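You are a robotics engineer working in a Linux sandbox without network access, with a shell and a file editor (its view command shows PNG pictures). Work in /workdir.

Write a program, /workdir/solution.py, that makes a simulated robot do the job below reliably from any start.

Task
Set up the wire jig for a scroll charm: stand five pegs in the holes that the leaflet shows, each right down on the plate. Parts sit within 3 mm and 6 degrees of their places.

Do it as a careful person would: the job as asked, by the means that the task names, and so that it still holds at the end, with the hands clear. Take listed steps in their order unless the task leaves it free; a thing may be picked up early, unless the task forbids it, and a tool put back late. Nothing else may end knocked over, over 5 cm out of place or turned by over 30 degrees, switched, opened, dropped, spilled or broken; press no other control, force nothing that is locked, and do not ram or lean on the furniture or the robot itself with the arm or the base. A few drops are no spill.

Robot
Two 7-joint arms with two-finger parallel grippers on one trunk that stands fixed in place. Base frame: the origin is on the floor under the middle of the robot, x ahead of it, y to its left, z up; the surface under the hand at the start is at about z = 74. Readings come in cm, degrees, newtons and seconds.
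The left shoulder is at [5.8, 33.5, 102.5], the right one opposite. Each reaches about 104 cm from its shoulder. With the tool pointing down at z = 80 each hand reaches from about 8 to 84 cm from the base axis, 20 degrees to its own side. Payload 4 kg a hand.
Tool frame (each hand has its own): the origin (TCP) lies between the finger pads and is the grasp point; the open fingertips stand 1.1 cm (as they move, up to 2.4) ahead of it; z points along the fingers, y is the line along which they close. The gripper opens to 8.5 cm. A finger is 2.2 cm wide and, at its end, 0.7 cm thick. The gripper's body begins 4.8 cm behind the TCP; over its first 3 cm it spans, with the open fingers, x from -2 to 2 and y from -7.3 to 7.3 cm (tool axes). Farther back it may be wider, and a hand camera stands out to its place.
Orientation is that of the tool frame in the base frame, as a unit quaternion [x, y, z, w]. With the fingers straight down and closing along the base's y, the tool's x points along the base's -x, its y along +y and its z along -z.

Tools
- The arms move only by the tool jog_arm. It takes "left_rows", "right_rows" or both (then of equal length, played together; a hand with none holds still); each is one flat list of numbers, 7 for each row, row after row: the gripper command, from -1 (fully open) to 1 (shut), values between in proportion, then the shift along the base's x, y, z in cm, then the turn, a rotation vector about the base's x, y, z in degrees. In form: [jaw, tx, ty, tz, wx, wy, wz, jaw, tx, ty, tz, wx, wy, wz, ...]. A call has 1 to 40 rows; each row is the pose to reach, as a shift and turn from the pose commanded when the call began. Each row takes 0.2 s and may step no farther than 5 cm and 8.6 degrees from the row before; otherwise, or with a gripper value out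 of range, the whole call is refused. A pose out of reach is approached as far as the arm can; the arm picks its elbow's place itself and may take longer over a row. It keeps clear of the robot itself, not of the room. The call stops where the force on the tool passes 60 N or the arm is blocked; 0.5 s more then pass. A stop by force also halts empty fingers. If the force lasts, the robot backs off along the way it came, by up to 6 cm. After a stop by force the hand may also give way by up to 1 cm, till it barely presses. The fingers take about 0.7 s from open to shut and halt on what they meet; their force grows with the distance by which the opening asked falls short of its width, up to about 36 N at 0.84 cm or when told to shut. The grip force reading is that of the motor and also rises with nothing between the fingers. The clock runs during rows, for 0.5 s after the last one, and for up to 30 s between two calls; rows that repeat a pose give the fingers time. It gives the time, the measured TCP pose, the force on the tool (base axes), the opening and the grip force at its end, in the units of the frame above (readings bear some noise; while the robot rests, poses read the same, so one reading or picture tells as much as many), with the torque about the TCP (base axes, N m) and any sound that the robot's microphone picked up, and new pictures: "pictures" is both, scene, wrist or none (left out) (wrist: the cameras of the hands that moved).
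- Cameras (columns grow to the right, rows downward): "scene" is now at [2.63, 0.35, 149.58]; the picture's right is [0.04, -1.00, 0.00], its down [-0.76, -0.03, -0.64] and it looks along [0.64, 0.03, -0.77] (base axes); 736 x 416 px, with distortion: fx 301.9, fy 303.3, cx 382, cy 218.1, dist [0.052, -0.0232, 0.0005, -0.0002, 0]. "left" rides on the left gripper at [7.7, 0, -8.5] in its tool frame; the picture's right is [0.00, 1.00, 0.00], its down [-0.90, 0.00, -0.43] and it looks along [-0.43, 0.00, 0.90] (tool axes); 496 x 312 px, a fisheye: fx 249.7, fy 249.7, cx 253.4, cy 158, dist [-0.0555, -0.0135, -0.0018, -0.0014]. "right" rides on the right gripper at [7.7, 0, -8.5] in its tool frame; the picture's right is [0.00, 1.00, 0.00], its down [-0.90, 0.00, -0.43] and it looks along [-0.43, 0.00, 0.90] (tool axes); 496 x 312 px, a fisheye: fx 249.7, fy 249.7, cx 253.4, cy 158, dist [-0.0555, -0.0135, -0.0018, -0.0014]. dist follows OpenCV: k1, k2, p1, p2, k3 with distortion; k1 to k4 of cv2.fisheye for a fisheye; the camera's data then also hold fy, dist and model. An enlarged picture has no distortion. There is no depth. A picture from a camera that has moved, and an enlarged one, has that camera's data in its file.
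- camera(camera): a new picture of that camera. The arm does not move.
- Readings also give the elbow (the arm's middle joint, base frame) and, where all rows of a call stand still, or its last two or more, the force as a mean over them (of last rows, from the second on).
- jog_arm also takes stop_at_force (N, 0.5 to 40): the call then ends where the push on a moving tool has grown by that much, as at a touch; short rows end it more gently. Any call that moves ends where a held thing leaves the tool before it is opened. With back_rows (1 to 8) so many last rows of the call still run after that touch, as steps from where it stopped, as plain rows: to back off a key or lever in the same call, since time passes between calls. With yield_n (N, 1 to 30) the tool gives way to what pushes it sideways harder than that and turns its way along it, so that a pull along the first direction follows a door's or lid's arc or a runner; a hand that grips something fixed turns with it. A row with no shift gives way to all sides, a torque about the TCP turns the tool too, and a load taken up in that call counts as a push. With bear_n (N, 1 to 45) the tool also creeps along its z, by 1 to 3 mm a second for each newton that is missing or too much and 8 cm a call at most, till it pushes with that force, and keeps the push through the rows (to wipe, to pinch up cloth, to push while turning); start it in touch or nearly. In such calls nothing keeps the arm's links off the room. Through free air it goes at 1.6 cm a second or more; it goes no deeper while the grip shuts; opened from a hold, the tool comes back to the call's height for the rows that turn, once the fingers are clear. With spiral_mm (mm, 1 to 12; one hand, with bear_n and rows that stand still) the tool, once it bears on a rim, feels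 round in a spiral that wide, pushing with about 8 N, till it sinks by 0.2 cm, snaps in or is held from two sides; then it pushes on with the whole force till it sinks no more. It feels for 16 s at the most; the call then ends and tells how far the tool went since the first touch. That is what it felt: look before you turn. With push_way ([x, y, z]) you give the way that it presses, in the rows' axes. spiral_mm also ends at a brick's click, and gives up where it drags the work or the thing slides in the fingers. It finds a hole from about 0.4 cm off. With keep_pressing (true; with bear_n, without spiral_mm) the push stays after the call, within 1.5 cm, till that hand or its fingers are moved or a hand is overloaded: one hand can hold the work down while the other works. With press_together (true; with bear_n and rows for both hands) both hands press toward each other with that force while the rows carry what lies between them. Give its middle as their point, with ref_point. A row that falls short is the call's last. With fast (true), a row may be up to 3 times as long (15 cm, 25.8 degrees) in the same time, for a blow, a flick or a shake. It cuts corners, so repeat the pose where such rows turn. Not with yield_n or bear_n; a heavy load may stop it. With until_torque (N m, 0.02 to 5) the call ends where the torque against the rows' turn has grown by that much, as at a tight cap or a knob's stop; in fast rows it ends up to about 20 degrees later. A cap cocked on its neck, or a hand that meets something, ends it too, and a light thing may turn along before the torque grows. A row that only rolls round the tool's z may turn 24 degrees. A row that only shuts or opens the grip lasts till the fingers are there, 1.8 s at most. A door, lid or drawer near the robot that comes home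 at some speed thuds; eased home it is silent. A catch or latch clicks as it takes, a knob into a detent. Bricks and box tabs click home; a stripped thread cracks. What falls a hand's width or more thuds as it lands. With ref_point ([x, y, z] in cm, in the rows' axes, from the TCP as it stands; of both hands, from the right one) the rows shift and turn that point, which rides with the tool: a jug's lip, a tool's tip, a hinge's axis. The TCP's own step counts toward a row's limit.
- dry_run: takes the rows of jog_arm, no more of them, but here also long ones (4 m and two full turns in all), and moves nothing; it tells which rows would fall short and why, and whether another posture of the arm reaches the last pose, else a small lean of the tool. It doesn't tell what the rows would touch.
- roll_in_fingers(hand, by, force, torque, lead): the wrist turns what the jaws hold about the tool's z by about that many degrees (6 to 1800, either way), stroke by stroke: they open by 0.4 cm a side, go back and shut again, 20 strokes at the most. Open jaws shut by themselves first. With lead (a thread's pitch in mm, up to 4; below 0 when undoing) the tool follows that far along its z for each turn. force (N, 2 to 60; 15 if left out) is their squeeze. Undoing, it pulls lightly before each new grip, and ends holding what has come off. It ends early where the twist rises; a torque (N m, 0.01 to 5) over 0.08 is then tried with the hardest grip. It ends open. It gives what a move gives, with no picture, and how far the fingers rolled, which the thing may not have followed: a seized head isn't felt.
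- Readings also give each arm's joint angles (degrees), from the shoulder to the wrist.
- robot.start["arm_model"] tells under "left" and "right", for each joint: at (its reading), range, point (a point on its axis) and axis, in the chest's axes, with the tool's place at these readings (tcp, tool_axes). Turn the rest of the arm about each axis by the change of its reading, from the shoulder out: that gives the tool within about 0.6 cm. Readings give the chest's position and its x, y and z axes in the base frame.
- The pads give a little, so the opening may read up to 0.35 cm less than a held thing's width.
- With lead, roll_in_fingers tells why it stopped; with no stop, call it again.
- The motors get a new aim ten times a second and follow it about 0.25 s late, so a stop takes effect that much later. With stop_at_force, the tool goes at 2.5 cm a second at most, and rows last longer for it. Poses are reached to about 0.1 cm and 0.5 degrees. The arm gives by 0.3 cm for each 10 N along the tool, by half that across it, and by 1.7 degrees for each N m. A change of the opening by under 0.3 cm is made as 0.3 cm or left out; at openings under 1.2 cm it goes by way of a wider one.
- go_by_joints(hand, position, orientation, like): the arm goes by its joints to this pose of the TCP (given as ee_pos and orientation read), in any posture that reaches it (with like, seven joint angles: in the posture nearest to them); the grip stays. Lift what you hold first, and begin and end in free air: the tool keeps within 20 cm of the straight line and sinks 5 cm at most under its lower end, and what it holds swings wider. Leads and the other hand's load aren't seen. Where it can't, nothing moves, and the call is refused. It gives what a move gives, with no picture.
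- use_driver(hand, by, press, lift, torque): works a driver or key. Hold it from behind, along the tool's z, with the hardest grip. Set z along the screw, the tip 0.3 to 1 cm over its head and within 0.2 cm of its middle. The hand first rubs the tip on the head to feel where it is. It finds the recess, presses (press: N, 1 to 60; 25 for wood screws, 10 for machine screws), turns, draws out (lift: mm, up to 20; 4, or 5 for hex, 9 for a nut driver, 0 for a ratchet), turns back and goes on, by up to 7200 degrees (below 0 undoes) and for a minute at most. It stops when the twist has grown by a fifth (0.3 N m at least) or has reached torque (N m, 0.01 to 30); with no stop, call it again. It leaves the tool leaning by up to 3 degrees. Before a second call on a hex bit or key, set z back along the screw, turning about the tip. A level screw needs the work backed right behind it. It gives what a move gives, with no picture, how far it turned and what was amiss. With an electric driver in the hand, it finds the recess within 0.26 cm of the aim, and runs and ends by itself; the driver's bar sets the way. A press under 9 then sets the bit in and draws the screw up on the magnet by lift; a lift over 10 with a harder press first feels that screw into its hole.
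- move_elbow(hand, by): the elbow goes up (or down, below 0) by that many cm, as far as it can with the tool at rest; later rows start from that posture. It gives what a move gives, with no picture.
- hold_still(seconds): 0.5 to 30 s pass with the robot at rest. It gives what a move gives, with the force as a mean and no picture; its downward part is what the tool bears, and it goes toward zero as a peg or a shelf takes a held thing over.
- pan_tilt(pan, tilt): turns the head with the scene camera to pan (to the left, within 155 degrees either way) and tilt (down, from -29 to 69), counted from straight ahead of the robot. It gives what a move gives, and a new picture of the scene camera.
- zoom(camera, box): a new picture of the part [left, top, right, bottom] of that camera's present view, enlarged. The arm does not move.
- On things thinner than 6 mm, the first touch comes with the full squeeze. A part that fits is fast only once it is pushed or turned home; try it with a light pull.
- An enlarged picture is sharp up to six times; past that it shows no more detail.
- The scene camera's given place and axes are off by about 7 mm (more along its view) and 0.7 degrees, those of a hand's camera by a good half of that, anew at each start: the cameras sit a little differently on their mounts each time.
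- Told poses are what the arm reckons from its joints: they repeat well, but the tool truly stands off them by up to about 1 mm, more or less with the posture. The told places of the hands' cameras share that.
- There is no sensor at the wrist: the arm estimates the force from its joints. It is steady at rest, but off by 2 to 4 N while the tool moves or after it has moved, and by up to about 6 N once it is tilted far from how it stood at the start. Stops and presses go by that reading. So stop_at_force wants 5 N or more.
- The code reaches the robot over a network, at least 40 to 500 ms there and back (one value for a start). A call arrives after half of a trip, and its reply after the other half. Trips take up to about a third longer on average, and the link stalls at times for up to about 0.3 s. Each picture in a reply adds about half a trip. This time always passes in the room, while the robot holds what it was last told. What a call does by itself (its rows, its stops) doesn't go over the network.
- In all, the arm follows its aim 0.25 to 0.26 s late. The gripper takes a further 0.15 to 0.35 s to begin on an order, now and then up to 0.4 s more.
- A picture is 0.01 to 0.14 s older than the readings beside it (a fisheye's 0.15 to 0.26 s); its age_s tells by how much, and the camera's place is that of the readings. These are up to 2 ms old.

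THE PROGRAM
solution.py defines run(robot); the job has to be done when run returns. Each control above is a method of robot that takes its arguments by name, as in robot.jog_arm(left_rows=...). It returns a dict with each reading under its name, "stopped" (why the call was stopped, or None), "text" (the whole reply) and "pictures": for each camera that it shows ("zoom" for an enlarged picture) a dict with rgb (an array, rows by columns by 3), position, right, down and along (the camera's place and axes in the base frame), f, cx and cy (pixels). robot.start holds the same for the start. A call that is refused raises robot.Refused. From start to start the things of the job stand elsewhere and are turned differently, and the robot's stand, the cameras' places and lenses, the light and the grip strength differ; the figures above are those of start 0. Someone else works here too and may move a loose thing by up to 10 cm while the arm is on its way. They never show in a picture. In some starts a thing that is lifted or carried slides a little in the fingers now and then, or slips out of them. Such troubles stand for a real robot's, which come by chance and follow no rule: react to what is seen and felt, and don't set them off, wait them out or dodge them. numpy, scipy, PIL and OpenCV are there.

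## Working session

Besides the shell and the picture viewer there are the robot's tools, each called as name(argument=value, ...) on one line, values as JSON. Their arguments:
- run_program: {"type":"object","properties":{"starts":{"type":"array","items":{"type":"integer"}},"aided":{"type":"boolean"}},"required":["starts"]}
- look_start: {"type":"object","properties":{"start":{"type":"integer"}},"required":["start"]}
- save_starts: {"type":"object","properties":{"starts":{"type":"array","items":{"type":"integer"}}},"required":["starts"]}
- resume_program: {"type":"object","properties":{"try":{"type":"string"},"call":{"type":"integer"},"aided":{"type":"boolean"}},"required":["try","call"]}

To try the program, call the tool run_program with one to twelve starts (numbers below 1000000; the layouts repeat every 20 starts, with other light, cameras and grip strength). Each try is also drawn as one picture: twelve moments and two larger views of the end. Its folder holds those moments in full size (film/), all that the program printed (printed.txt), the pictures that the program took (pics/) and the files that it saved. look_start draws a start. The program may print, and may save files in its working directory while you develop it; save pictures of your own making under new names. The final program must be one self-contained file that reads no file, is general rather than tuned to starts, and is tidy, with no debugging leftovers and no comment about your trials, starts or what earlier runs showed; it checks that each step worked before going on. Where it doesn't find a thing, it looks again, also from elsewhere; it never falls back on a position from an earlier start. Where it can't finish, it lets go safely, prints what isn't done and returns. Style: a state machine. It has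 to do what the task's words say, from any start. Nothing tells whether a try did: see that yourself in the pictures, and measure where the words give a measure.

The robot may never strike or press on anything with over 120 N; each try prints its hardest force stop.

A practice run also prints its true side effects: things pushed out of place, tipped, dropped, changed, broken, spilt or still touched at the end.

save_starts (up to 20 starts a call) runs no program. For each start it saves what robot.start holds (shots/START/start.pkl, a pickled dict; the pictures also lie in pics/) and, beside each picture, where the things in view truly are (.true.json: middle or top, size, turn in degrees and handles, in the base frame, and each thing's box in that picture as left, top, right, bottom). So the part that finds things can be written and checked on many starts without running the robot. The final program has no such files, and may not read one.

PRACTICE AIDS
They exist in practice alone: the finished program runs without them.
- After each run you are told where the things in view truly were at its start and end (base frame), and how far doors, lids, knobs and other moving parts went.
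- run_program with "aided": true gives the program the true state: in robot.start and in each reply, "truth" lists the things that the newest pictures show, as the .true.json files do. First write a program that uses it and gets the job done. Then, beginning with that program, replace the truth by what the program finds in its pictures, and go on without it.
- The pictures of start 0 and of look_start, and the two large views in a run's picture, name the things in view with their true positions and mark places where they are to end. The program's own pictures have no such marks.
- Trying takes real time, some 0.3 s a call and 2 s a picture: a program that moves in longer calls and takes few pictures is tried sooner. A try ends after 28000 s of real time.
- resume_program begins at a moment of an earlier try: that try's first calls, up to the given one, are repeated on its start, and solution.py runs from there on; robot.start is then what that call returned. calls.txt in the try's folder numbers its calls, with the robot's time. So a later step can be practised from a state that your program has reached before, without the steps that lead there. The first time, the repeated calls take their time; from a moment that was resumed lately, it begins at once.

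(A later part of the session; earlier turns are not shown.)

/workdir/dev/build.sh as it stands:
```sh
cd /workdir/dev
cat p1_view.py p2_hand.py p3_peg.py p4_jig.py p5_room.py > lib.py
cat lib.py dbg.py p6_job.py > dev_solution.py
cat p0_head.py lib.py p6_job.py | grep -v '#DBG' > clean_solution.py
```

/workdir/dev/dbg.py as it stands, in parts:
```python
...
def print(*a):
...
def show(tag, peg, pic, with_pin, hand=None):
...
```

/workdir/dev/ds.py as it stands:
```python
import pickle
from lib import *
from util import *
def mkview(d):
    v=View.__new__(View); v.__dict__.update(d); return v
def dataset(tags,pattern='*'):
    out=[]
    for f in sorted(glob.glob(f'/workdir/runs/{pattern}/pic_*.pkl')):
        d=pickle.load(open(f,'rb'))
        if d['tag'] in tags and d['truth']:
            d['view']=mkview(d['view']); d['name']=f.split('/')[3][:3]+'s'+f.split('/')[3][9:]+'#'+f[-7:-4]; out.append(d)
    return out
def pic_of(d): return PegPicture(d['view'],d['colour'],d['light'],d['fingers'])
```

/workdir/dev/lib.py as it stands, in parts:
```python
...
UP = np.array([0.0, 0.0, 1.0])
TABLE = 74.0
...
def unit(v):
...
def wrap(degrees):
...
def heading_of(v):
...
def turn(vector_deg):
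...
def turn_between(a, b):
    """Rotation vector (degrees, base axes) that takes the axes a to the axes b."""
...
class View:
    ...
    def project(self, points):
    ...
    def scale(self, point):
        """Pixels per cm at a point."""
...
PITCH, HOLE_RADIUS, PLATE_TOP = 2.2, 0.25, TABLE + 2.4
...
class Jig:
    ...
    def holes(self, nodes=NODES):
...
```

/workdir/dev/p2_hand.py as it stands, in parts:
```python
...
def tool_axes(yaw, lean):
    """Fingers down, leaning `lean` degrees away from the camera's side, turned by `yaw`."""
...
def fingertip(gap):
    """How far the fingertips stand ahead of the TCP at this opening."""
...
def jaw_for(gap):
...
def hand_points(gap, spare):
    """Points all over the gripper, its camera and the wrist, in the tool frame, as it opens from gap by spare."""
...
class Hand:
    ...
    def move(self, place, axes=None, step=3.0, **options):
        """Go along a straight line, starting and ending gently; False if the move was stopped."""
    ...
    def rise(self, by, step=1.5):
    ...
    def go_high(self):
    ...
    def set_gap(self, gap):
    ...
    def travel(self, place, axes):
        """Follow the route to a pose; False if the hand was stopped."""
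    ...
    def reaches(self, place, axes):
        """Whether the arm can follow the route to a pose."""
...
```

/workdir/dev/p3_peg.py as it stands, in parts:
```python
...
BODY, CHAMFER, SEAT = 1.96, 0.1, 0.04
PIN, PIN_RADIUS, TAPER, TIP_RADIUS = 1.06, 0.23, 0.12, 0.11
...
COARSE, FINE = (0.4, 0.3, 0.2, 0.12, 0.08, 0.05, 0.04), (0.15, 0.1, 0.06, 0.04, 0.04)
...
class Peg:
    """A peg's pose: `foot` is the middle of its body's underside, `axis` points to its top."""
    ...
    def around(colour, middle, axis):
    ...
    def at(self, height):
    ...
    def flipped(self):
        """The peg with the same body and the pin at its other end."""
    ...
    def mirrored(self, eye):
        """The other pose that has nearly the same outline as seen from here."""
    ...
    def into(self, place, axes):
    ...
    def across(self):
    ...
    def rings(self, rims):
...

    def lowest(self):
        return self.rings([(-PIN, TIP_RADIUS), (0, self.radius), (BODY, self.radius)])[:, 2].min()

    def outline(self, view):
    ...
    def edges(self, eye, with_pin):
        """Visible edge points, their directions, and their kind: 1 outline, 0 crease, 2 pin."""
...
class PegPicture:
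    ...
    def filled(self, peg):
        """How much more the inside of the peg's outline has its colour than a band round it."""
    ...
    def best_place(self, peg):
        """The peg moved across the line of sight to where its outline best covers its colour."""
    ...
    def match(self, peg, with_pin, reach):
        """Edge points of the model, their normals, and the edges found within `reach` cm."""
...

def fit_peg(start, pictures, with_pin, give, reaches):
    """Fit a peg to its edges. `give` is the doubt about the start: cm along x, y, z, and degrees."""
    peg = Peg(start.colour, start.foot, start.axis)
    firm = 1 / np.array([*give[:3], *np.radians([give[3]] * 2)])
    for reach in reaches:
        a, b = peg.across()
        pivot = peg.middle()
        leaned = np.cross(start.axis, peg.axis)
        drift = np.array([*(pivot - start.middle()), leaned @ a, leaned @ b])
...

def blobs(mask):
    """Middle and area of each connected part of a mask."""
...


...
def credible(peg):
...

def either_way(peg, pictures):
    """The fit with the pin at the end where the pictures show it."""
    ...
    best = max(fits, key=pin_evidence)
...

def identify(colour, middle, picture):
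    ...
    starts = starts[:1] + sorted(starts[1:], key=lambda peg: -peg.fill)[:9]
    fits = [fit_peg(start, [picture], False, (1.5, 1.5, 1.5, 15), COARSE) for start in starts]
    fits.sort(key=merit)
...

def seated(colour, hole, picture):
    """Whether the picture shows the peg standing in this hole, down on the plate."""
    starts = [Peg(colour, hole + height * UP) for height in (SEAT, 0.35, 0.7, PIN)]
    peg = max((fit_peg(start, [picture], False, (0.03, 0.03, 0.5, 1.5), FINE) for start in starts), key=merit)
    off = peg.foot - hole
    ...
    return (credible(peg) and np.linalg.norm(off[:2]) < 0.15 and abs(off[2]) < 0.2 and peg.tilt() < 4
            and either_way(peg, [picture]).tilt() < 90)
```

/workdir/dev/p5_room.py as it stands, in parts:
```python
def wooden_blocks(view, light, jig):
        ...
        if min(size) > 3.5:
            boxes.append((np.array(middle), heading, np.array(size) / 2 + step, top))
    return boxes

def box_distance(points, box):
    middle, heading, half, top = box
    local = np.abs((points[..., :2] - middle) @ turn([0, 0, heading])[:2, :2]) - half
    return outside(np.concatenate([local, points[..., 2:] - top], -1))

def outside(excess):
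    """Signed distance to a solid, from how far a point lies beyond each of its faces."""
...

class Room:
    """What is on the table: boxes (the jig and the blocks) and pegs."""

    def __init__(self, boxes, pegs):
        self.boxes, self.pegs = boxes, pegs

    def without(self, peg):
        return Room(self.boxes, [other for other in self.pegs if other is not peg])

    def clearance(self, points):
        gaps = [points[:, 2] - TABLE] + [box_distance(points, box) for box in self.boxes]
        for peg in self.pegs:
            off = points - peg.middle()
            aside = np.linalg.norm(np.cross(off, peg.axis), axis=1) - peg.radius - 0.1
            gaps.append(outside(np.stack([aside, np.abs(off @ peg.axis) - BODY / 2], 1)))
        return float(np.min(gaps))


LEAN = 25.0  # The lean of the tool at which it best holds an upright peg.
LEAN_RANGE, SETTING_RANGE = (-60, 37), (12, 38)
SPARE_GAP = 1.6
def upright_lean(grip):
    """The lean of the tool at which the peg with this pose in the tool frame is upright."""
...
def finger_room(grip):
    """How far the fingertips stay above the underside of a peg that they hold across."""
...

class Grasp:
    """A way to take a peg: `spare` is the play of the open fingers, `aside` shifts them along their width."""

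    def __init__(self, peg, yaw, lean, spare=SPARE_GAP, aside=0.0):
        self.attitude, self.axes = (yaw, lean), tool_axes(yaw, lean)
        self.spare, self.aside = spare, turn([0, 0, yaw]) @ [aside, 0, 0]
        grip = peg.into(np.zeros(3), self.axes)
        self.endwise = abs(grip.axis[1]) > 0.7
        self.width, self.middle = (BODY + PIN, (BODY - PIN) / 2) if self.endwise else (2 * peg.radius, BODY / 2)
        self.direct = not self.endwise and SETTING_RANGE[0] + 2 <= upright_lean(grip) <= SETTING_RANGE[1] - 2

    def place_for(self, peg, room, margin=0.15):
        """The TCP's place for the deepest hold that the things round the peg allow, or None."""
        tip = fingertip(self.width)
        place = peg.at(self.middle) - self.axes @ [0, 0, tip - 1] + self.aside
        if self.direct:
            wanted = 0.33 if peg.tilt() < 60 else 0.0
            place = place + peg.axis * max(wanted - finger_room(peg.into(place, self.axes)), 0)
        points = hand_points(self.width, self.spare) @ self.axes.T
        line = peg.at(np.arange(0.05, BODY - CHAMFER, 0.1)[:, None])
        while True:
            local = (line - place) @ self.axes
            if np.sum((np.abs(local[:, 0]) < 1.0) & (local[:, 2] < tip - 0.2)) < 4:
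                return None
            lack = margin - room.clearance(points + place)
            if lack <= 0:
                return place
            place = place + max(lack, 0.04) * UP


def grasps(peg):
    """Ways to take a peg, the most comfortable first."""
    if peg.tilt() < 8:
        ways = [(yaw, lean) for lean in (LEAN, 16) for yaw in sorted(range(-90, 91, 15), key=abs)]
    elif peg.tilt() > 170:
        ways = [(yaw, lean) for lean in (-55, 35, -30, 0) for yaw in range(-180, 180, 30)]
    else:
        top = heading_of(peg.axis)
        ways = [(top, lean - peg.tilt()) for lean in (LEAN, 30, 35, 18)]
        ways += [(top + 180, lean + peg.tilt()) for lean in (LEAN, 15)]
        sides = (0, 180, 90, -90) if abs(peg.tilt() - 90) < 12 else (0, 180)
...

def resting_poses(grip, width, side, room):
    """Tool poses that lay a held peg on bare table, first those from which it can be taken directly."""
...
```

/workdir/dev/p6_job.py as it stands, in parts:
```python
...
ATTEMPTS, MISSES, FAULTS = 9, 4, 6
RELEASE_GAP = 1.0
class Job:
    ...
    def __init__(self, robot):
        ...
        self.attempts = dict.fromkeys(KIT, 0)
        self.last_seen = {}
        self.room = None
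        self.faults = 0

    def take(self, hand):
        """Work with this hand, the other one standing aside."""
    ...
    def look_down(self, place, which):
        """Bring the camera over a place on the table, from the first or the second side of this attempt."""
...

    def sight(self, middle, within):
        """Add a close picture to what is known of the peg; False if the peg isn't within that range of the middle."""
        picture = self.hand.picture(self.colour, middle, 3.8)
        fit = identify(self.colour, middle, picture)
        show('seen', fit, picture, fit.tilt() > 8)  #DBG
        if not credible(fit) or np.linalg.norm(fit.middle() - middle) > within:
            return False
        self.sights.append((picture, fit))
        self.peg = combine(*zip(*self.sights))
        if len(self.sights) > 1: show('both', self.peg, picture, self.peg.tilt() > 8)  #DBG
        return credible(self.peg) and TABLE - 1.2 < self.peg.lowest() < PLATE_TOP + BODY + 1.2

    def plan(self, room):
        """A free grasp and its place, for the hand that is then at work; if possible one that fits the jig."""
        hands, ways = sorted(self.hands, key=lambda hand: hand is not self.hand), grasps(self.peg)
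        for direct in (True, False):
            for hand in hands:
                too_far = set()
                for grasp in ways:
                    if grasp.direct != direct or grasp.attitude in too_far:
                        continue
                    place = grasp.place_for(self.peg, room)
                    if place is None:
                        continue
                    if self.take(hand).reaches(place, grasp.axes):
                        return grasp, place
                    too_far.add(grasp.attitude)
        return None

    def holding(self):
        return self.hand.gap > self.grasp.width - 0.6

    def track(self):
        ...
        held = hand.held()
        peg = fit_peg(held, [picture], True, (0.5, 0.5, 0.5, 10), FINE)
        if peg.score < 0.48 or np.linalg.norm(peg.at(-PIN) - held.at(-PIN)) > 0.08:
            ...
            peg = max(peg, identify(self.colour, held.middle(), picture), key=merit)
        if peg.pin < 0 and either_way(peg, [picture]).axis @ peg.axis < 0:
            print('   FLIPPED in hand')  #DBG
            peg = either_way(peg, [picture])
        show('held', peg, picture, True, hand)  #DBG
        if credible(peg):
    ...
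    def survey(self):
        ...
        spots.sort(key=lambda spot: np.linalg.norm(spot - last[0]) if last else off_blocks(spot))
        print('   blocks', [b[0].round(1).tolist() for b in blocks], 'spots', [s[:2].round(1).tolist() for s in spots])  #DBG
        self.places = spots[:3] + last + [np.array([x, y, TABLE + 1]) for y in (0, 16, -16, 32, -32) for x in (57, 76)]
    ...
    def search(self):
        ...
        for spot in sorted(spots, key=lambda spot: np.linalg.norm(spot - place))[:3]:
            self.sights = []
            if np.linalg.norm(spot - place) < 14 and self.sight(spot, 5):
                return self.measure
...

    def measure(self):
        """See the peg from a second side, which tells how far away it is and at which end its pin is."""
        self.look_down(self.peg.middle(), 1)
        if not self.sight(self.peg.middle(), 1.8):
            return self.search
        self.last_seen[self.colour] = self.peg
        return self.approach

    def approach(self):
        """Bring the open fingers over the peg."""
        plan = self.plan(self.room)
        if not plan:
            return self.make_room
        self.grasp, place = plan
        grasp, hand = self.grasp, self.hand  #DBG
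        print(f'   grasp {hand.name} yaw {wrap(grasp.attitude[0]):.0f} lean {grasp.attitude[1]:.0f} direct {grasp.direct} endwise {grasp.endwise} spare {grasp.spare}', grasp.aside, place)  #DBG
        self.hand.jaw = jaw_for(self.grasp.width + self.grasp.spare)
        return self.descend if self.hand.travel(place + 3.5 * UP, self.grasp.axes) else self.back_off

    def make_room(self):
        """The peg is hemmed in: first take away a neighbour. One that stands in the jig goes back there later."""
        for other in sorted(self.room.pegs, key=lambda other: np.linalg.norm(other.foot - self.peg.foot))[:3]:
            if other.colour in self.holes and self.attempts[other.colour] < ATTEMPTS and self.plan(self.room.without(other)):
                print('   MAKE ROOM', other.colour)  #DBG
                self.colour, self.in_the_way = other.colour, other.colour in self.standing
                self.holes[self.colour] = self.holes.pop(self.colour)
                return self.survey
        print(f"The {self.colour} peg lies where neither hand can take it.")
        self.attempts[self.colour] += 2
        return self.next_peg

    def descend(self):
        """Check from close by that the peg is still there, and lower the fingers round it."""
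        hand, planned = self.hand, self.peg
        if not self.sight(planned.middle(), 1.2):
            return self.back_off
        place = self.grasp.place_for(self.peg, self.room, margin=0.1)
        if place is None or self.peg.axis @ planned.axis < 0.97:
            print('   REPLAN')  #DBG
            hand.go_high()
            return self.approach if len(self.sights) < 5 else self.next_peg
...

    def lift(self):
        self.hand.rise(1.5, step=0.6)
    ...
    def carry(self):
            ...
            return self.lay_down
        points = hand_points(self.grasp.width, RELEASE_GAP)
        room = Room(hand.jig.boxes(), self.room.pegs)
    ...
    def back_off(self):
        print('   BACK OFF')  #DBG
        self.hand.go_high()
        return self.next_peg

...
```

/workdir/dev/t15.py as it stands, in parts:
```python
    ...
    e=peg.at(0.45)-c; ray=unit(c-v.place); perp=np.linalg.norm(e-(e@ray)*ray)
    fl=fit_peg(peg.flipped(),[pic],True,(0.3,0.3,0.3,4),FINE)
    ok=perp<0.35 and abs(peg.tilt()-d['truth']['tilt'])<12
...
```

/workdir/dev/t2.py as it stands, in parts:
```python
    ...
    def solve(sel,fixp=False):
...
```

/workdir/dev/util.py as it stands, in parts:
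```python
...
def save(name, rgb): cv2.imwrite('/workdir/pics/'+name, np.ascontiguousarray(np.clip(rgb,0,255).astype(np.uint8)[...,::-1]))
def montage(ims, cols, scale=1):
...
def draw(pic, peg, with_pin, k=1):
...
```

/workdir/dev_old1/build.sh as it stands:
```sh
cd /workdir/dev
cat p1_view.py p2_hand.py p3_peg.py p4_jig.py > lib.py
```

View /workdir/pics/m.png

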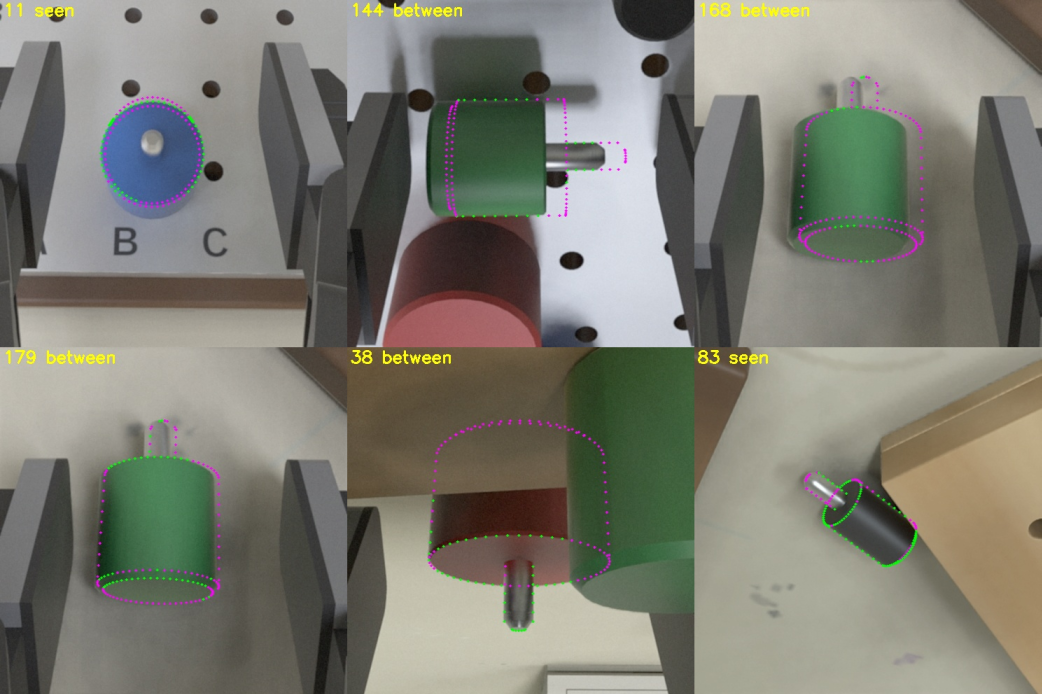

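```bash
cd /workdir/dev; rm -rf ../dev_old2; mkdir ../dev_old2; cp *.py *.sh ../dev_old2; python3 - <<'E'
s=open('p3_peg.py').read()
old=s[s.index('def fit_peg('):s.index('def blobs(')]
s=s.replace(old,'''def fit_peg(start, picture, with_pin, give, reaches):
    """Fit a peg to its edges. `give` is the doubt about the start: cm along x, y, z, and degrees."""
    peg, view = Peg(start.colour, start.foot, start.axis), picture.view
    firm = 1 / np.array([*give[:3], *np.radians([give[3]] * 2)])
    for reach in reaches:
        found = picture.match(peg, with_pin, reach)
        if found is None:
            return peg
        points, normals, pixels, misses, weights, kinds = found
        a, b = peg.across()
        leaned = np.cross(start.axis, peg.axis)
        drift = np.array([*(peg.middle() - start.middle()), leaned @ a, leaned @ b])
        moves = [*np.eye(3), np.cross(a, points - peg.middle()), np.cross(b, points - peg.middle())]
        rows = np.stack([np.sum((view.project(points + 1e-3 * m) - pixels) * normals, 1) / 1e-3 for m in moves], 1)
        slack, step = max(0.25 * reach * view.scale(peg.foot), 0.6), np.zeros(5)
        for widen in (3, 2, 1, 1, 1):
            trust = weights / (1 + ((misses - rows @ step) / (widen * slack))**2) / (3 * slack)**2
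            step = np.linalg.solve(rows.T @ (rows * trust[:, None]) + np.diag(firm**2),
                                   rows.T @ (misses * trust) - firm**2 * drift)
        peg = Peg.around(peg.colour, peg.middle() + step[:3], peg.axis + np.cross(step[3] * a + step[4] * b, peg.axis))
    support, on_pin = weights * np.exp(-0.5 * ((misses - rows @ step) / (1.5 * slack))**2), kinds == 2
    peg.score = support[~on_pin].sum() / max((~on_pin).sum(), 40)
    peg.pin = (support[on_pin] - 0.2).sum() / max(on_pin.sum(), 16)
    peg.fill = picture.filled(peg)
    return peg


''')
old=s[s.index('def either_way('):s.index('def seated(')]
s=s.replace(old,'''def either_way(pegs, pictures):
    """A fit to each picture, with the pin at the end where the pictures together show it."""
    ways = [[fit_peg(start, picture, True, (0.3, 0.3, 0.3, 4), FINE) for start, picture in zip(starts, pictures)]
            for starts in (pegs, [peg.flipped() for peg in pegs])]
    for one, other in zip(*ways):
        one.score = other.score = max(one.score, other.score)
    return max(ways, key=lambda fits: sum(map(pin_evidence, fits)))


def identify(colour, middle, picture):
    """The best fit of a peg that stands, leans or lies somewhere near this middle."""
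    axes = [turn([0, 0, heading]) @ turn([0, tilt, 0]) @ UP
            for tilt, step in ((0, 360), (22, 60), (43, 30), (66, 24), (90, 15))
            for heading in range(0, 180 if tilt == 90 else 360, step)]
    upright, *others = [picture.best_place(Peg.around(colour, middle, axis)) for axis in axes]

    def fitted(starts):
        return [fit_peg(start, picture, False, (1.5, 1.5, 1.5, 15), COARSE) for start in starts]

    fits = sorted(fitted(sorted(others, key=lambda peg: peg.fill)[-9:]), key=merit)[-4:]
    fits += fitted([upright, upright.flipped()] + [fit.mirrored(picture.view.place) for fit in fits[-2:]])
    return max((either_way([fit], [picture])[0] for fit in fits), key=merit)


def combine(pictures, guesses):
    """The peg where the last picture shows it; the earlier ones help to tell its attitude and its distance."""
    tries = [either_way([fit_peg(picture.best_place(guess), picture, False, (1.5, 1.5, 1.5, 8), COARSE)
                         for picture in pictures], pictures) for guess in guesses]
    fits = max(tries, key=lambda fits: sum(map(merit, fits)))
    rays = [fit.middle() - picture.view.place for picture, fit in zip(pictures, fits)]
    weights = [(np.eye(3) - 0.9 * np.outer(unit(ray), unit(ray))) / (ray @ ray) for ray in rays]
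    last, sight = fits[-1], unit(rays[-1])
    pull = np.linalg.solve(sum(weights), sum(w @ (fit.middle() - last.middle()) for w, fit in zip(weights, fits)))
    peg = Peg.around(last.colour, last.middle() + sight * (sight @ pull), sum(fit.axis for fit in fits))
    peg.score, peg.fill, peg.pin = last.score, last.fill, last.pin
    return peg


''')
s=s.replace("fit_peg(start, [picture], False, (0.03","fit_peg(start, picture, False, (0.03")
s=s.replace("either_way(peg, [picture]).tilt() < 90","either_way([peg], [picture])[0].tilt() < 90")
s=s.replace('''    def lowest(self):
        return self.rings([(-PIN, TIP_RADIUS), (0, self.radius), (BODY, self.radius)])[:, 2].min()
''','''    def span(self, way):
        """The least and the greatest extent of the peg along a direction."""
        along = self.rings([(-PIN, TIP_RADIUS), (0, self.radius), (BODY, self.radius)]) @ way
        return along.min(), along.max()

    def lowest(self):
        return self.span(UP)[0]
''')
open('p3_peg.py','w').write(s)

s=open('p5_room.py').read()
s=s.replace("np.array(size) / 2 + step, top","(np.array(size) + step) / 2, top")
s=s.replace('''def box_distance(points, box):
    middle, heading, half, top = box
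    local = np.abs((points[..., :2] - middle) @ turn([0, 0, heading])[:2, :2]) - half
''','''def box_distance(points, box, padding=0.0):
    middle, heading, half, top = box
    local = np.abs((points[..., :2] - middle) @ turn([0, 0, heading])[:2, :2]) - half - padding
''')
old=s[s.index('class Room:'):s.index('LEAN = 25.0')]
s=s.replace(old,'''class Room:
    """What is on the table: boxes (the jig and the blocks) and pegs, each taken as wider by `padding`."""

    def __init__(self, boxes, pegs, padding=0.12):
        self.boxes, self.pegs, self.padding = boxes, pegs, padding

    def without(self, peg):
        return Room(self.boxes, [other for other in self.pegs if other is not peg])

    def clearance(self, points):
        gaps = [points[:, 2] - TABLE] + [box_distance(points, box, self.padding) for box in self.boxes]
        for peg in self.pegs:
            off = points - peg.middle()
            aside = np.linalg.norm(np.cross(off, peg.axis), axis=1) - peg.radius - self.padding
            gaps.append(outside(np.stack([aside, np.abs(off @ peg.axis) - BODY / 2], 1)))
        return float(np.min(gaps))


''')
old=s[s.index('class Grasp:'):s.index('def resting_poses(')]
s=s.replace(old,'''class Grasp:
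    """A way to take a peg: `spare` is the play of the open fingers, `aside` shifts them along their width."""

    def __init__(self, peg, yaw, lean, spare=SPARE_GAP, aside=0.0):
        self.attitude, self.axes = (yaw, lean), tool_axes(yaw, lean)
        self.spare, self.aside = spare, turn([0, 0, yaw]) @ [aside, 0, 0]
        grip = peg.into(np.zeros(3), self.axes)
        self.endwise = abs(grip.axis[1]) > 0.7
        self.width = float(np.ptp(peg.span(self.axes[:, 1]))) if self.endwise else 2 * peg.radius
        self.direct = not self.endwise and SETTING_RANGE[0] + 2 <= upright_lean(grip) <= SETTING_RANGE[1] - 2

    def centre(self, peg):
        """The point of the peg that comes to lie midway between the fingers."""
        point, closing = peg.at((BODY - PIN) / 2), self.axes[:, 1]
        return point + closing * (np.mean(peg.span(closing)) - point @ closing) if self.endwise else peg.middle()

    def place_for(self, peg, room, margin=0.15):
        """The TCP's place for the deepest hold that the things round the peg allow, or None."""
        tip = fingertip(self.width)
        place = self.centre(peg) - self.axes @ [0, 0, tip - 1] + self.aside
        if self.direct:
            wanted = 0.33 if peg.tilt() < 60 else 0.0
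            place = place + peg.axis * max(wanted - finger_room(peg.into(place, self.axes)), 0)
        points = hand_points(round(self.width, 1), self.spare) @ self.axes.T
        heights, least = ([-PIN, BODY], 2) if self.endwise else (np.arange(0.05, BODY - CHAMFER, 0.1), 4)
        line = peg.at(np.array(heights)[:, None])
        while True:
            local = (line - place) @ self.axes
            if np.sum((np.abs(local[:, 0]) < 1.0) & (local[:, 2] < tip - 0.2)) < least:
                return None
            lack = margin - room.clearance(points + place)
            if lack <= 0:
                return place
            place = place + max(lack, 0.04) * UP


def grasps(peg):
    """Ways to take a peg, the most comfortable first."""
    top = heading_of(peg.axis)
    if peg.tilt() < 8:
        ways = [(yaw, lean) for lean in (LEAN, 16, 0) for yaw in sorted(range(-90, 91, 15), key=abs)]
    elif peg.tilt() > 170:
        ways = [(yaw, lean) for lean in (-55, 35, -30, 0) for yaw in range(-180, 180, 30)]
    else:
        ways = [(top, lean - peg.tilt()) for lean in (LEAN, 30, 35, 18)]
        ways += [(top + 180, lean + peg.tilt()) for lean in (LEAN, 15)]
        ways += [(top + side, lean) for lean in (0, 15, -15, 30, -30, -45, -58) for side in (0, 180)]
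    groups = [[way for way in ways if LEAN_RANGE[0] <= way[1] <= LEAN_RANGE[1]]]
    if abs(peg.tilt() - 90) < 12:
        groups += [[(top + side + skew, lean) for lean in (0, 20, -20, 35, -40) for side in (90, -90) for skew in skews]
                   for skews in ((0,), (12, -12), (25, -25))]
    fits = [(SPARE_GAP, 0)] + [(0.7, aside) for aside in (0, 0.3, -0.3, 0.6, -0.6, 0.9, -0.9, 1.3, -1.3)]
    return [Grasp(peg, *way, *fit) for group in groups for fit in fits for way in group]


''')
open('p5_room.py','w').write(s)

s=open('p6_job.py').read()
old=s[s.index('    def sight(self'):s.index('    def holding(self)')]
s=s.replace(old,'''    def sight(self, middle, within):
        """Add a close picture to what is known of the peg; False if the peg isn't that near to this middle."""
        self.pictures.append(self.hand.picture(self.colour, middle, 3.8))
        self.guesses.append(identify(self.colour, middle, self.pictures[-1]))
        self.peg = combine(self.pictures, self.guesses)
        show('seen', self.peg, self.pictures[-1], self.peg.tilt() > 8)  #DBG
        return (credible(self.peg) and np.linalg.norm(self.peg.middle() - middle) < within
                and TABLE - 1.2 < self.peg.lowest() < PLATE_TOP + BODY + 1.2)

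    def plan(self, room):
        """Choose a hand and a grasp that are free in this room; if possible a grasp that suits the jig."""
        hands = sorted(self.hands, key=lambda hand: hand is not self.hand)
        ways = [grasp for grasp in grasps(self.peg)
                if all(np.linalg.norm(turn_between(grasp.axes, axes)) > 8 for axes in self.failed_grasps)]
        for direct in (True, False):
            for hand in hands:
                too_far = set()
                for grasp in ways:
                    if grasp.direct != direct or grasp.attitude in too_far:
                        continue
                    place = grasp.place_for(self.peg, room)
                    if place is not None and self.take(hand).reaches(place, grasp.axes):
                        self.grasp, self.place = grasp, place
                        return True
                    if place is not None:
                        too_far.add(grasp.attitude)
        return False

''')
s=s.replace("fit_peg(held, [picture],","fit_peg(held, picture,").replace("fit_peg(start, [picture],","fit_peg(start, picture,")
s=s.replace('''        if peg.pin < 0 and either_way(peg, [picture]).axis @ peg.axis < 0:
            print('   FLIPPED in hand')  #DBG
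            peg = either_way(peg, [picture])
''','''        if peg.pin < 0:
            other = either_way([peg], [picture])[0]
            if other.axis @ peg.axis < 0: print('   FLIPPED in hand')  #DBG
            peg = other if other.axis @ peg.axis < 0 else peg
''')
s=s.replace("            self.sights = []\n","            self.pictures, self.guesses = [], []\n")
old=s[s.index('    def measure(self)'):s.index('    def lift(self)')]
s=s.replace(old,'''    def measure(self):
        """See the peg from a second side, which tells how far away it is and at which end its pin is."""
        self.look_down(self.peg.middle(), 1)
        if not self.sight(self.peg.middle(), 1.8):
            return self.search
        self.last_seen[self.colour] = self.peg
        return self.choose_grasp

    def choose_grasp(self):
        return self.approach if self.plan(self.room) else self.make_room

    def make_room(self):
        """The peg is hemmed in: first take away a neighbour, or else try a grasp that leaves no play."""
        for other in sorted(self.room.pegs, key=lambda other: np.linalg.norm(other.foot - self.peg.foot))[:3]:
            movable = other.colour in self.holes and self.attempts[other.colour] < ATTEMPTS
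            if movable and self.plan(self.room.without(other)):
                print('   MAKE ROOM', other.colour)  #DBG
                self.colour, self.in_the_way = other.colour, other.colour in self.standing
                self.holes[self.colour] = self.holes.pop(self.colour)
                return self.survey
        self.room = Room(self.room.boxes, self.room.pegs, padding=-0.15)
        if self.plan(self.room):
            print('   MAKE tight')  #DBG
            return self.approach
        print(f"No way to take the {self.colour} peg is free.")
        self.attempts[self.colour] += 1
        self.failed_grasps = []
        return self.next_peg

    def approach(self):
        """Bring the open fingers over the peg."""
        grasp, hand = self.grasp, self.hand
        print(f'   grasp {hand.name} yaw {wrap(grasp.attitude[0]):.0f} lean {grasp.attitude[1]:.0f} direct {grasp.direct} endwise {grasp.endwise} spare {grasp.spare}', grasp.aside, self.place)  #DBG
        hand.jaw = jaw_for(grasp.width + grasp.spare)
        return self.descend if hand.travel(self.place + 3.5 * UP, grasp.axes) else self.back_off

    def descend(self):
        """Check from close by that the peg is still there, and lower the fingers round it."""
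        hand, planned = self.hand, self.peg
        if not self.sight(planned.middle(), 1.2):
            return self.back_off
        place = self.grasp.place_for(self.peg, self.room, margin=0.08)
        if place is None or self.peg.axis @ planned.axis < 0.97:
            print('   REPLAN')  #DBG
            hand.go_high()
            return self.choose_grasp if len(self.pictures) < 5 else self.back_off
        hand.move(place + 2.5 * UP, self.grasp.axes)
        if not hand.move(place, self.grasp.axes, step=0.5, stop_at_force=8):
            if hand.place[2] > place[2] + 0.4:
                return self.back_off
            hand.rise(0.15)
        return self.close

    def close(self):
        """Shut the fingers; their opening tells whether they have the peg."""
        hand, grasp = self.hand, self.grasp
        self.standing.discard(self.colour)
        hand.set_gap(0)
        print('   closed', hand.gap, round(grasp.width, 2))  #DBG
        if not self.holding() or hand.gap > grasp.width + 0.25:
            hand.set_gap(grasp.width + grasp.spare)
            return self.back_off
        hand.grip = self.peg.into(hand.place, hand.axes)
        hand.grip.foot[1] -= (grasp.centre(self.peg) - hand.place) @ hand.axes[:, 1]
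        self.failed_grasps = []
        return self.lift

''')
s=s.replace("return self.hand.gap > self.grasp.width - 0.6","return self.hand.gap > 0.7 * self.grasp.width")
s=s.replace('''        print('   BACK OFF')  #DBG
        self.hand.go_high()
''','''        """The grasp has failed: start again, with another one."""
        print('   BACK OFF')  #DBG
        self.failed_grasps.append(self.hand.axes)
        self.hand.go_high()
''')
s=s.replace('''        self.last_seen = {}
''','''        self.last_seen = {}
        self.failed_grasps = []
''')
s=s.replace("hand_points(self.grasp.width, RELEASE_GAP)","hand_points(round(self.grasp.width, 1), RELEASE_GAP)")
s=s.replace("[b[0].round(1).tolist() for b in blocks]","[[*b[0].round(1).tolist(), round(b[1]), *(2 * b[2]).round(1).tolist()] for b in blocks]")
open('p6_job.py','w').write(s)
E
sed -i 's/fit_peg(peg.flipped(),\[pic\]/fit_peg(peg.flipped(),pic/' t15.py
bash build.sh; time python3 t15.py '01[67]*' | cut -c1-130
```

```text
BAD 017s1#093 seen black tilt 7/90 perp 0.06 ray 0.42 s 0.35 f 0.73 p 0.08 | flip p -0.20
close 017s1#094 seen black tilt 87/90 perp 0.07 ray 0.16 s 0.53 f 0.84 p -0.06 | flip p -0.10
BAD 017s1#172 seen green tilt 132/90 perp 0.21 ray 0.52 s 0.36 f 0.93 p 0.05 | flip p -0.16
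BAD 017s3#121 seen green tilt 90/90 perp 1.05 ray -0.37 s 0.56 f 0.90 p -0.10 | flip p -0.15
close 017s3#123 seen green tilt 90/90 perp 0.02 ray -0.30 s 0.54 f 0.88 p -0.12 | flip p -0.15
342 339 t 0.5083614301960371 
 merit [0.34 0.39 0.58] flip margin [0.03 0.14 0.23] ray [0.1  0.37 0.91] score [0.32 0.4 ] fill [0.68 0.81]
real	2m54.899s
user	2m53.373s
sys	0m0.501s
```

View /workdir/pics/m.png

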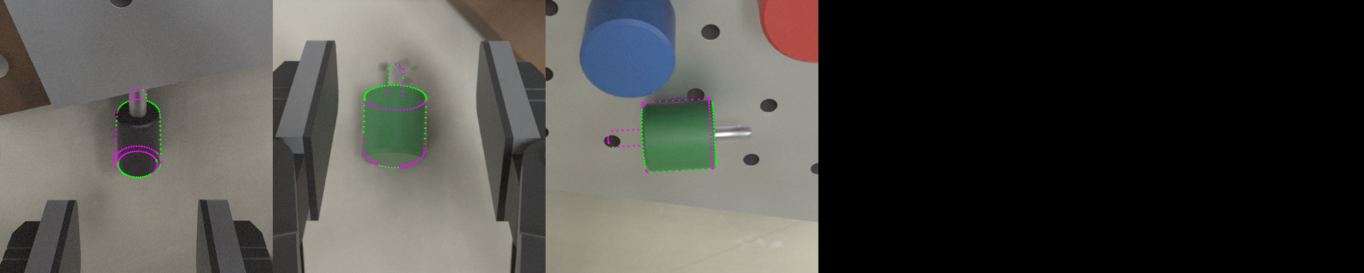

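```bash
cd /workdir/dev; cat > t17.py <<'E'
from ds import *
np.set_printoptions(precision=2,suppress=True)
D={d['name']:d for d in dataset(('seen',),'017_start[13]')}
ims=[]
for n in ('017s3#121','017s3#123','017s1#094'):
    d=D[n]; pic=pic_of(d); c=np.array(d['truth']['centre'])
    p=identify(d['colour'],c,pic)
    f=min([fit_peg(q,pic,True,(0.3,0.3,0.3,4),FINE) for q in (p,p.flipped())],key=lambda q:np.linalg.norm(q.at(0.45)-c))
    im=draw(pic,f,True,2); u=(pic.view.project(f.at(0))*2).astype(int)
    ims.append(im[max(u[1]-200,0):u[1]+200,max(u[0]-200,0):u[0]+200])
    m=pic.match(f,True,0.04); k=m[5]==2; print(n,f.pin,pic.view.scale(f.foot),'\n',m[3][k].round(1),'\n',m[4][k].round(1))
save('m.png',montage(ims,3,1))
E
python3 t17.py
```

```text
017s3#121 -0.1474934630319637 64.35745962238927 
 [-1.1 -1.2  0.3 -2.  -2.  -2.  -1.1 -0.4 -0.4 -2.  -1.7 -1.8 -2.  -1.6
 -2.  -1.2 -2.  -2.  -2.  -2.  -2. ] 
 [0.6 0.5 0.1 0.  0.  0.  0.5 0.1 0.  0.  0.  0.  0.  0.  0.  0.1 0.  0.
 0.  0.  0. ]
017s3#123 -0.10648631515243186 62.0134238308668 
 [-0.3 -0.7  0.7 -2.  -2.  -2.  -0.1 -0.9 -2.   0.2 -1.  -1.  -1.2 -0.9
 -2.  -0.1 -0.2 -2.  -2.   0.1 -2. ] 
 [0.1 0.1 0.  0.  0.  0.  0.  0.1 0.  0.2 0.4 0.6 0.7 0.5 0.  0.2 0.  0.
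 0.  0.1 0. ]
017s1#094 -0.054877774616289565 59.34466232682689 
 [-1.  -1.3  0.1 -2.  -2.  -0.3 -0.7  0.9  0.8  0.   1.3  1.4  1.1 -1.1
  0.  -0.8 -2.   0.1  1.1  0.5 -1.9] 
 [0. 0. 0. 0. 0. 0. 0. 0. 0. 0. 1. 1. 1. 1. 0. 0. 0. 0. 1. 1. 0.]
```

View /workdir/pics/m.png

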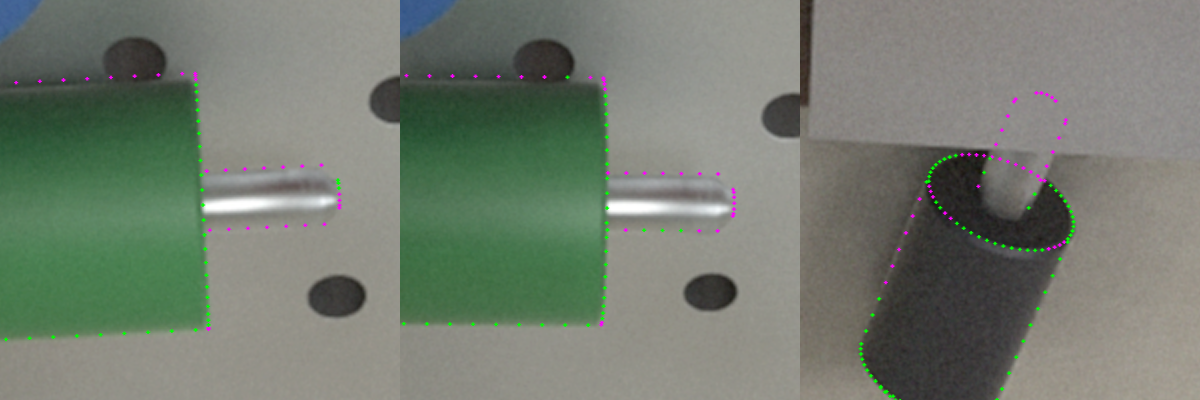

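```bash
cd /workdir/dev; bash build.sh; cat dev_solution.py drop.py > ../solution.py
```

```text
(no output)
```

run_program(starts=[1,3,5,6], aided=true)

```text
start 1: the program ran to its end; ended at 630 s after 409 calls; force stops 0; side effects: none; picture: runs/018_start1/film.png
truly, at the start (base frame, cm): red jig peg middle [66.8, -34.2, 76.3], turned -75.0 degrees; blue jig peg middle [56.8, 15.1, 76.3], turned -93.0 degrees; green jig peg middle [63.6, -22.6, 76.3], turned -75.0 degrees; yellow jig peg middle [57.1, 21.1, 76.3], turned -93.0 degrees; black jig peg middle [56.5, 9.1, 76.3], turned -93.0 degrees; peg block middle [56.8, 15.1, 74.9], turned -93.0 degrees; purple jig peg middle [65.2, -28.4, 76.3], turned -75.0 degrees; peg block middle [65.2, -28.4, 74.9], turned -75.0 degrees
truly, at the end (base frame, cm): red jig peg middle [67.8, 2.2, 76.9], turned -163.0 degrees; blue jig peg middle [70.0, -2.2, 76.9], turned 17.0 degrees; green jig peg middle [72.2, 2.2, 76.9], turned -54.0 degrees; yellow jig peg middle [65.6, -4.4, 76.9], turned -22.0 degrees; black jig peg middle [74.4, -2.2, 76.9], turned -105.0 degrees; purple jig peg middle [65.2, -28.4, 76.3], turned -75.0 degrees; peg block middle [65.2, -28.4, 74.9], turned -75.0 degrees; peg block middle [56.8, 14.9, 74.9], turned -93.0 degrees
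All five pegs stand in their holes.

start 3: the program ran to its end; ended at 822 s after 518 calls; force stops 0; side effects: jig peg green on the floor; picture: runs/018_start3/film.png
truly, at the start (base frame, cm): red jig peg middle [58.6, -26.2, 76.3], turned -81.0 degrees; blue jig peg middle [66.5, 21.8, 76.3], turned -124.0 degrees; green jig peg middle [56.7, -14.4, 76.3], turned -81.0 degrees; yellow jig peg middle [69.9, 26.8, 76.3], turned -124.0 degrees; black jig peg middle [63.2, 16.8, 76.3], turned -124.0 degrees; purple jig peg middle [57.6, -20.3, 76.3], turned -81.0 degrees; peg block middle [57.6, -20.3, 74.9], turned -81.0 degrees; peg block middle [66.5, 21.8, 74.9], turned -124.0 degrees
truly, at the end (base frame, cm): red jig peg middle [67.8, 2.2, 76.9], turned -117.0 degrees; blue jig peg middle [70.0, -2.2, 76.9], turned -122.0 degrees; green jig peg middle [61.7, -101.8, 1.0], turned -72.0 degrees; yellow jig peg middle [65.6, -4.4, 76.9], turned 174.0 degrees; black jig peg middle [70.6, 22.3, 74.6], turned 137.0 degrees; purple jig peg middle [57.6, -20.2, 76.3], turned -81.0 degrees; peg block middle [57.6, -20.2, 74.9], turned -81.0 degrees; peg block middle [66.5, 21.8, 74.9], turned -124.0 degrees
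The black peg is not to be seen.
No way to take the black peg is free.
The black peg is not to be seen.
The green peg is not to be seen.
The green peg is not to be seen.
The green peg is not to be seen.
Not done. Pegs that do not stand in the jig: black, green

start 5: the program ran to its end; ended at 711 s after 405 calls; force stops 0; side effects: none; picture: runs/018_start5/film.png
truly, at the start (base frame, cm): red jig peg middle [72.3, -32.3, 76.3], turned -53.0 degrees; blue jig peg middle [58.4, 19.1, 76.3], turned -96.0 degrees; green jig peg middle [65.1, -22.7, 76.3], turned -53.0 degrees; yellow jig peg middle [59.1, 25.1, 76.3], turned -96.0 degrees; black jig peg middle [57.7, 13.2, 76.3], turned -96.0 degrees; purple jig peg middle [68.7, -27.5, 76.3], turned -53.0 degrees; peg block middle [68.7, -27.5, 74.9], turned -53.0 degrees; peg block middle [58.4, 19.1, 74.9], turned -96.0 degrees
truly, at the end (base frame, cm): red jig peg middle [67.8, 2.2, 76.9], turned -156.0 degrees; blue jig peg middle [70.0, -2.2, 76.9], turned -152.0 degrees; green jig peg middle [72.2, 2.2, 76.9], turned -110.0 degrees; yellow jig peg middle [65.6, -4.4, 76.9], turned -12.0 degrees; black jig peg middle [74.4, -2.3, 76.9], turned 64.0 degrees; peg block middle [58.4, 19.1, 74.9], turned -96.0 degrees; purple jig peg middle [68.7, -27.5, 76.3], turned -53.0 degrees; peg block middle [68.7, -27.5, 74.9], turned -53.0 degrees
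All five pegs stand in their holes.

start 6: the program ran to its end; ended at 2042 s after 913 calls; force stops 0; side effects: jig peg red on the floor; picture: runs/018_start6/film.png
truly, at the start (base frame, cm): red jig peg middle [70.0, -27.2, 76.3], turned -100.0 degrees; blue jig peg middle [60.2, 25.5, 76.3], turned -82.0 degrees; green jig peg middle [72.0, -15.4, 76.3], turned -100.0 degrees; yellow jig peg middle [59.4, 31.4, 76.3], turned -82.0 degrees; black jig peg middle [61.0, 19.5, 76.3], turned -82.0 degrees; peg block middle [60.2, 25.5, 74.9], turned -82.0 degrees; purple jig peg middle [71.0, -21.3, 76.3], turned -100.0 degrees; peg block middle [71.0, -21.3, 74.9], turned -100.0 degrees
truly, at the end (base frame, cm): red jig peg middle [35.4, 16.4, 1.5], turned 112.0 degrees; blue jig peg middle [70.0, -2.2, 76.9], turned 146.0 degrees; green jig peg middle [56.3, 5.7, 75.0], turned 50.0 degrees; yellow jig peg middle [65.6, -4.4, 76.9], turned -9.0 degrees; black jig peg middle [74.4, -2.2, 76.9], turned -4.0 degrees; peg block middle [60.2, 25.5, 74.9], turned -82.0 degrees; purple jig peg middle [71.0, -21.3, 76.3], turned -100.0 degrees; peg block middle [71.0, -21.3, 74.9], turned -100.0 degrees
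The red peg is not to be seen.
The red peg is not to be seen.
The red peg is not to be seen.
Not done. Pegs that do not stand in the jig: red, green
```

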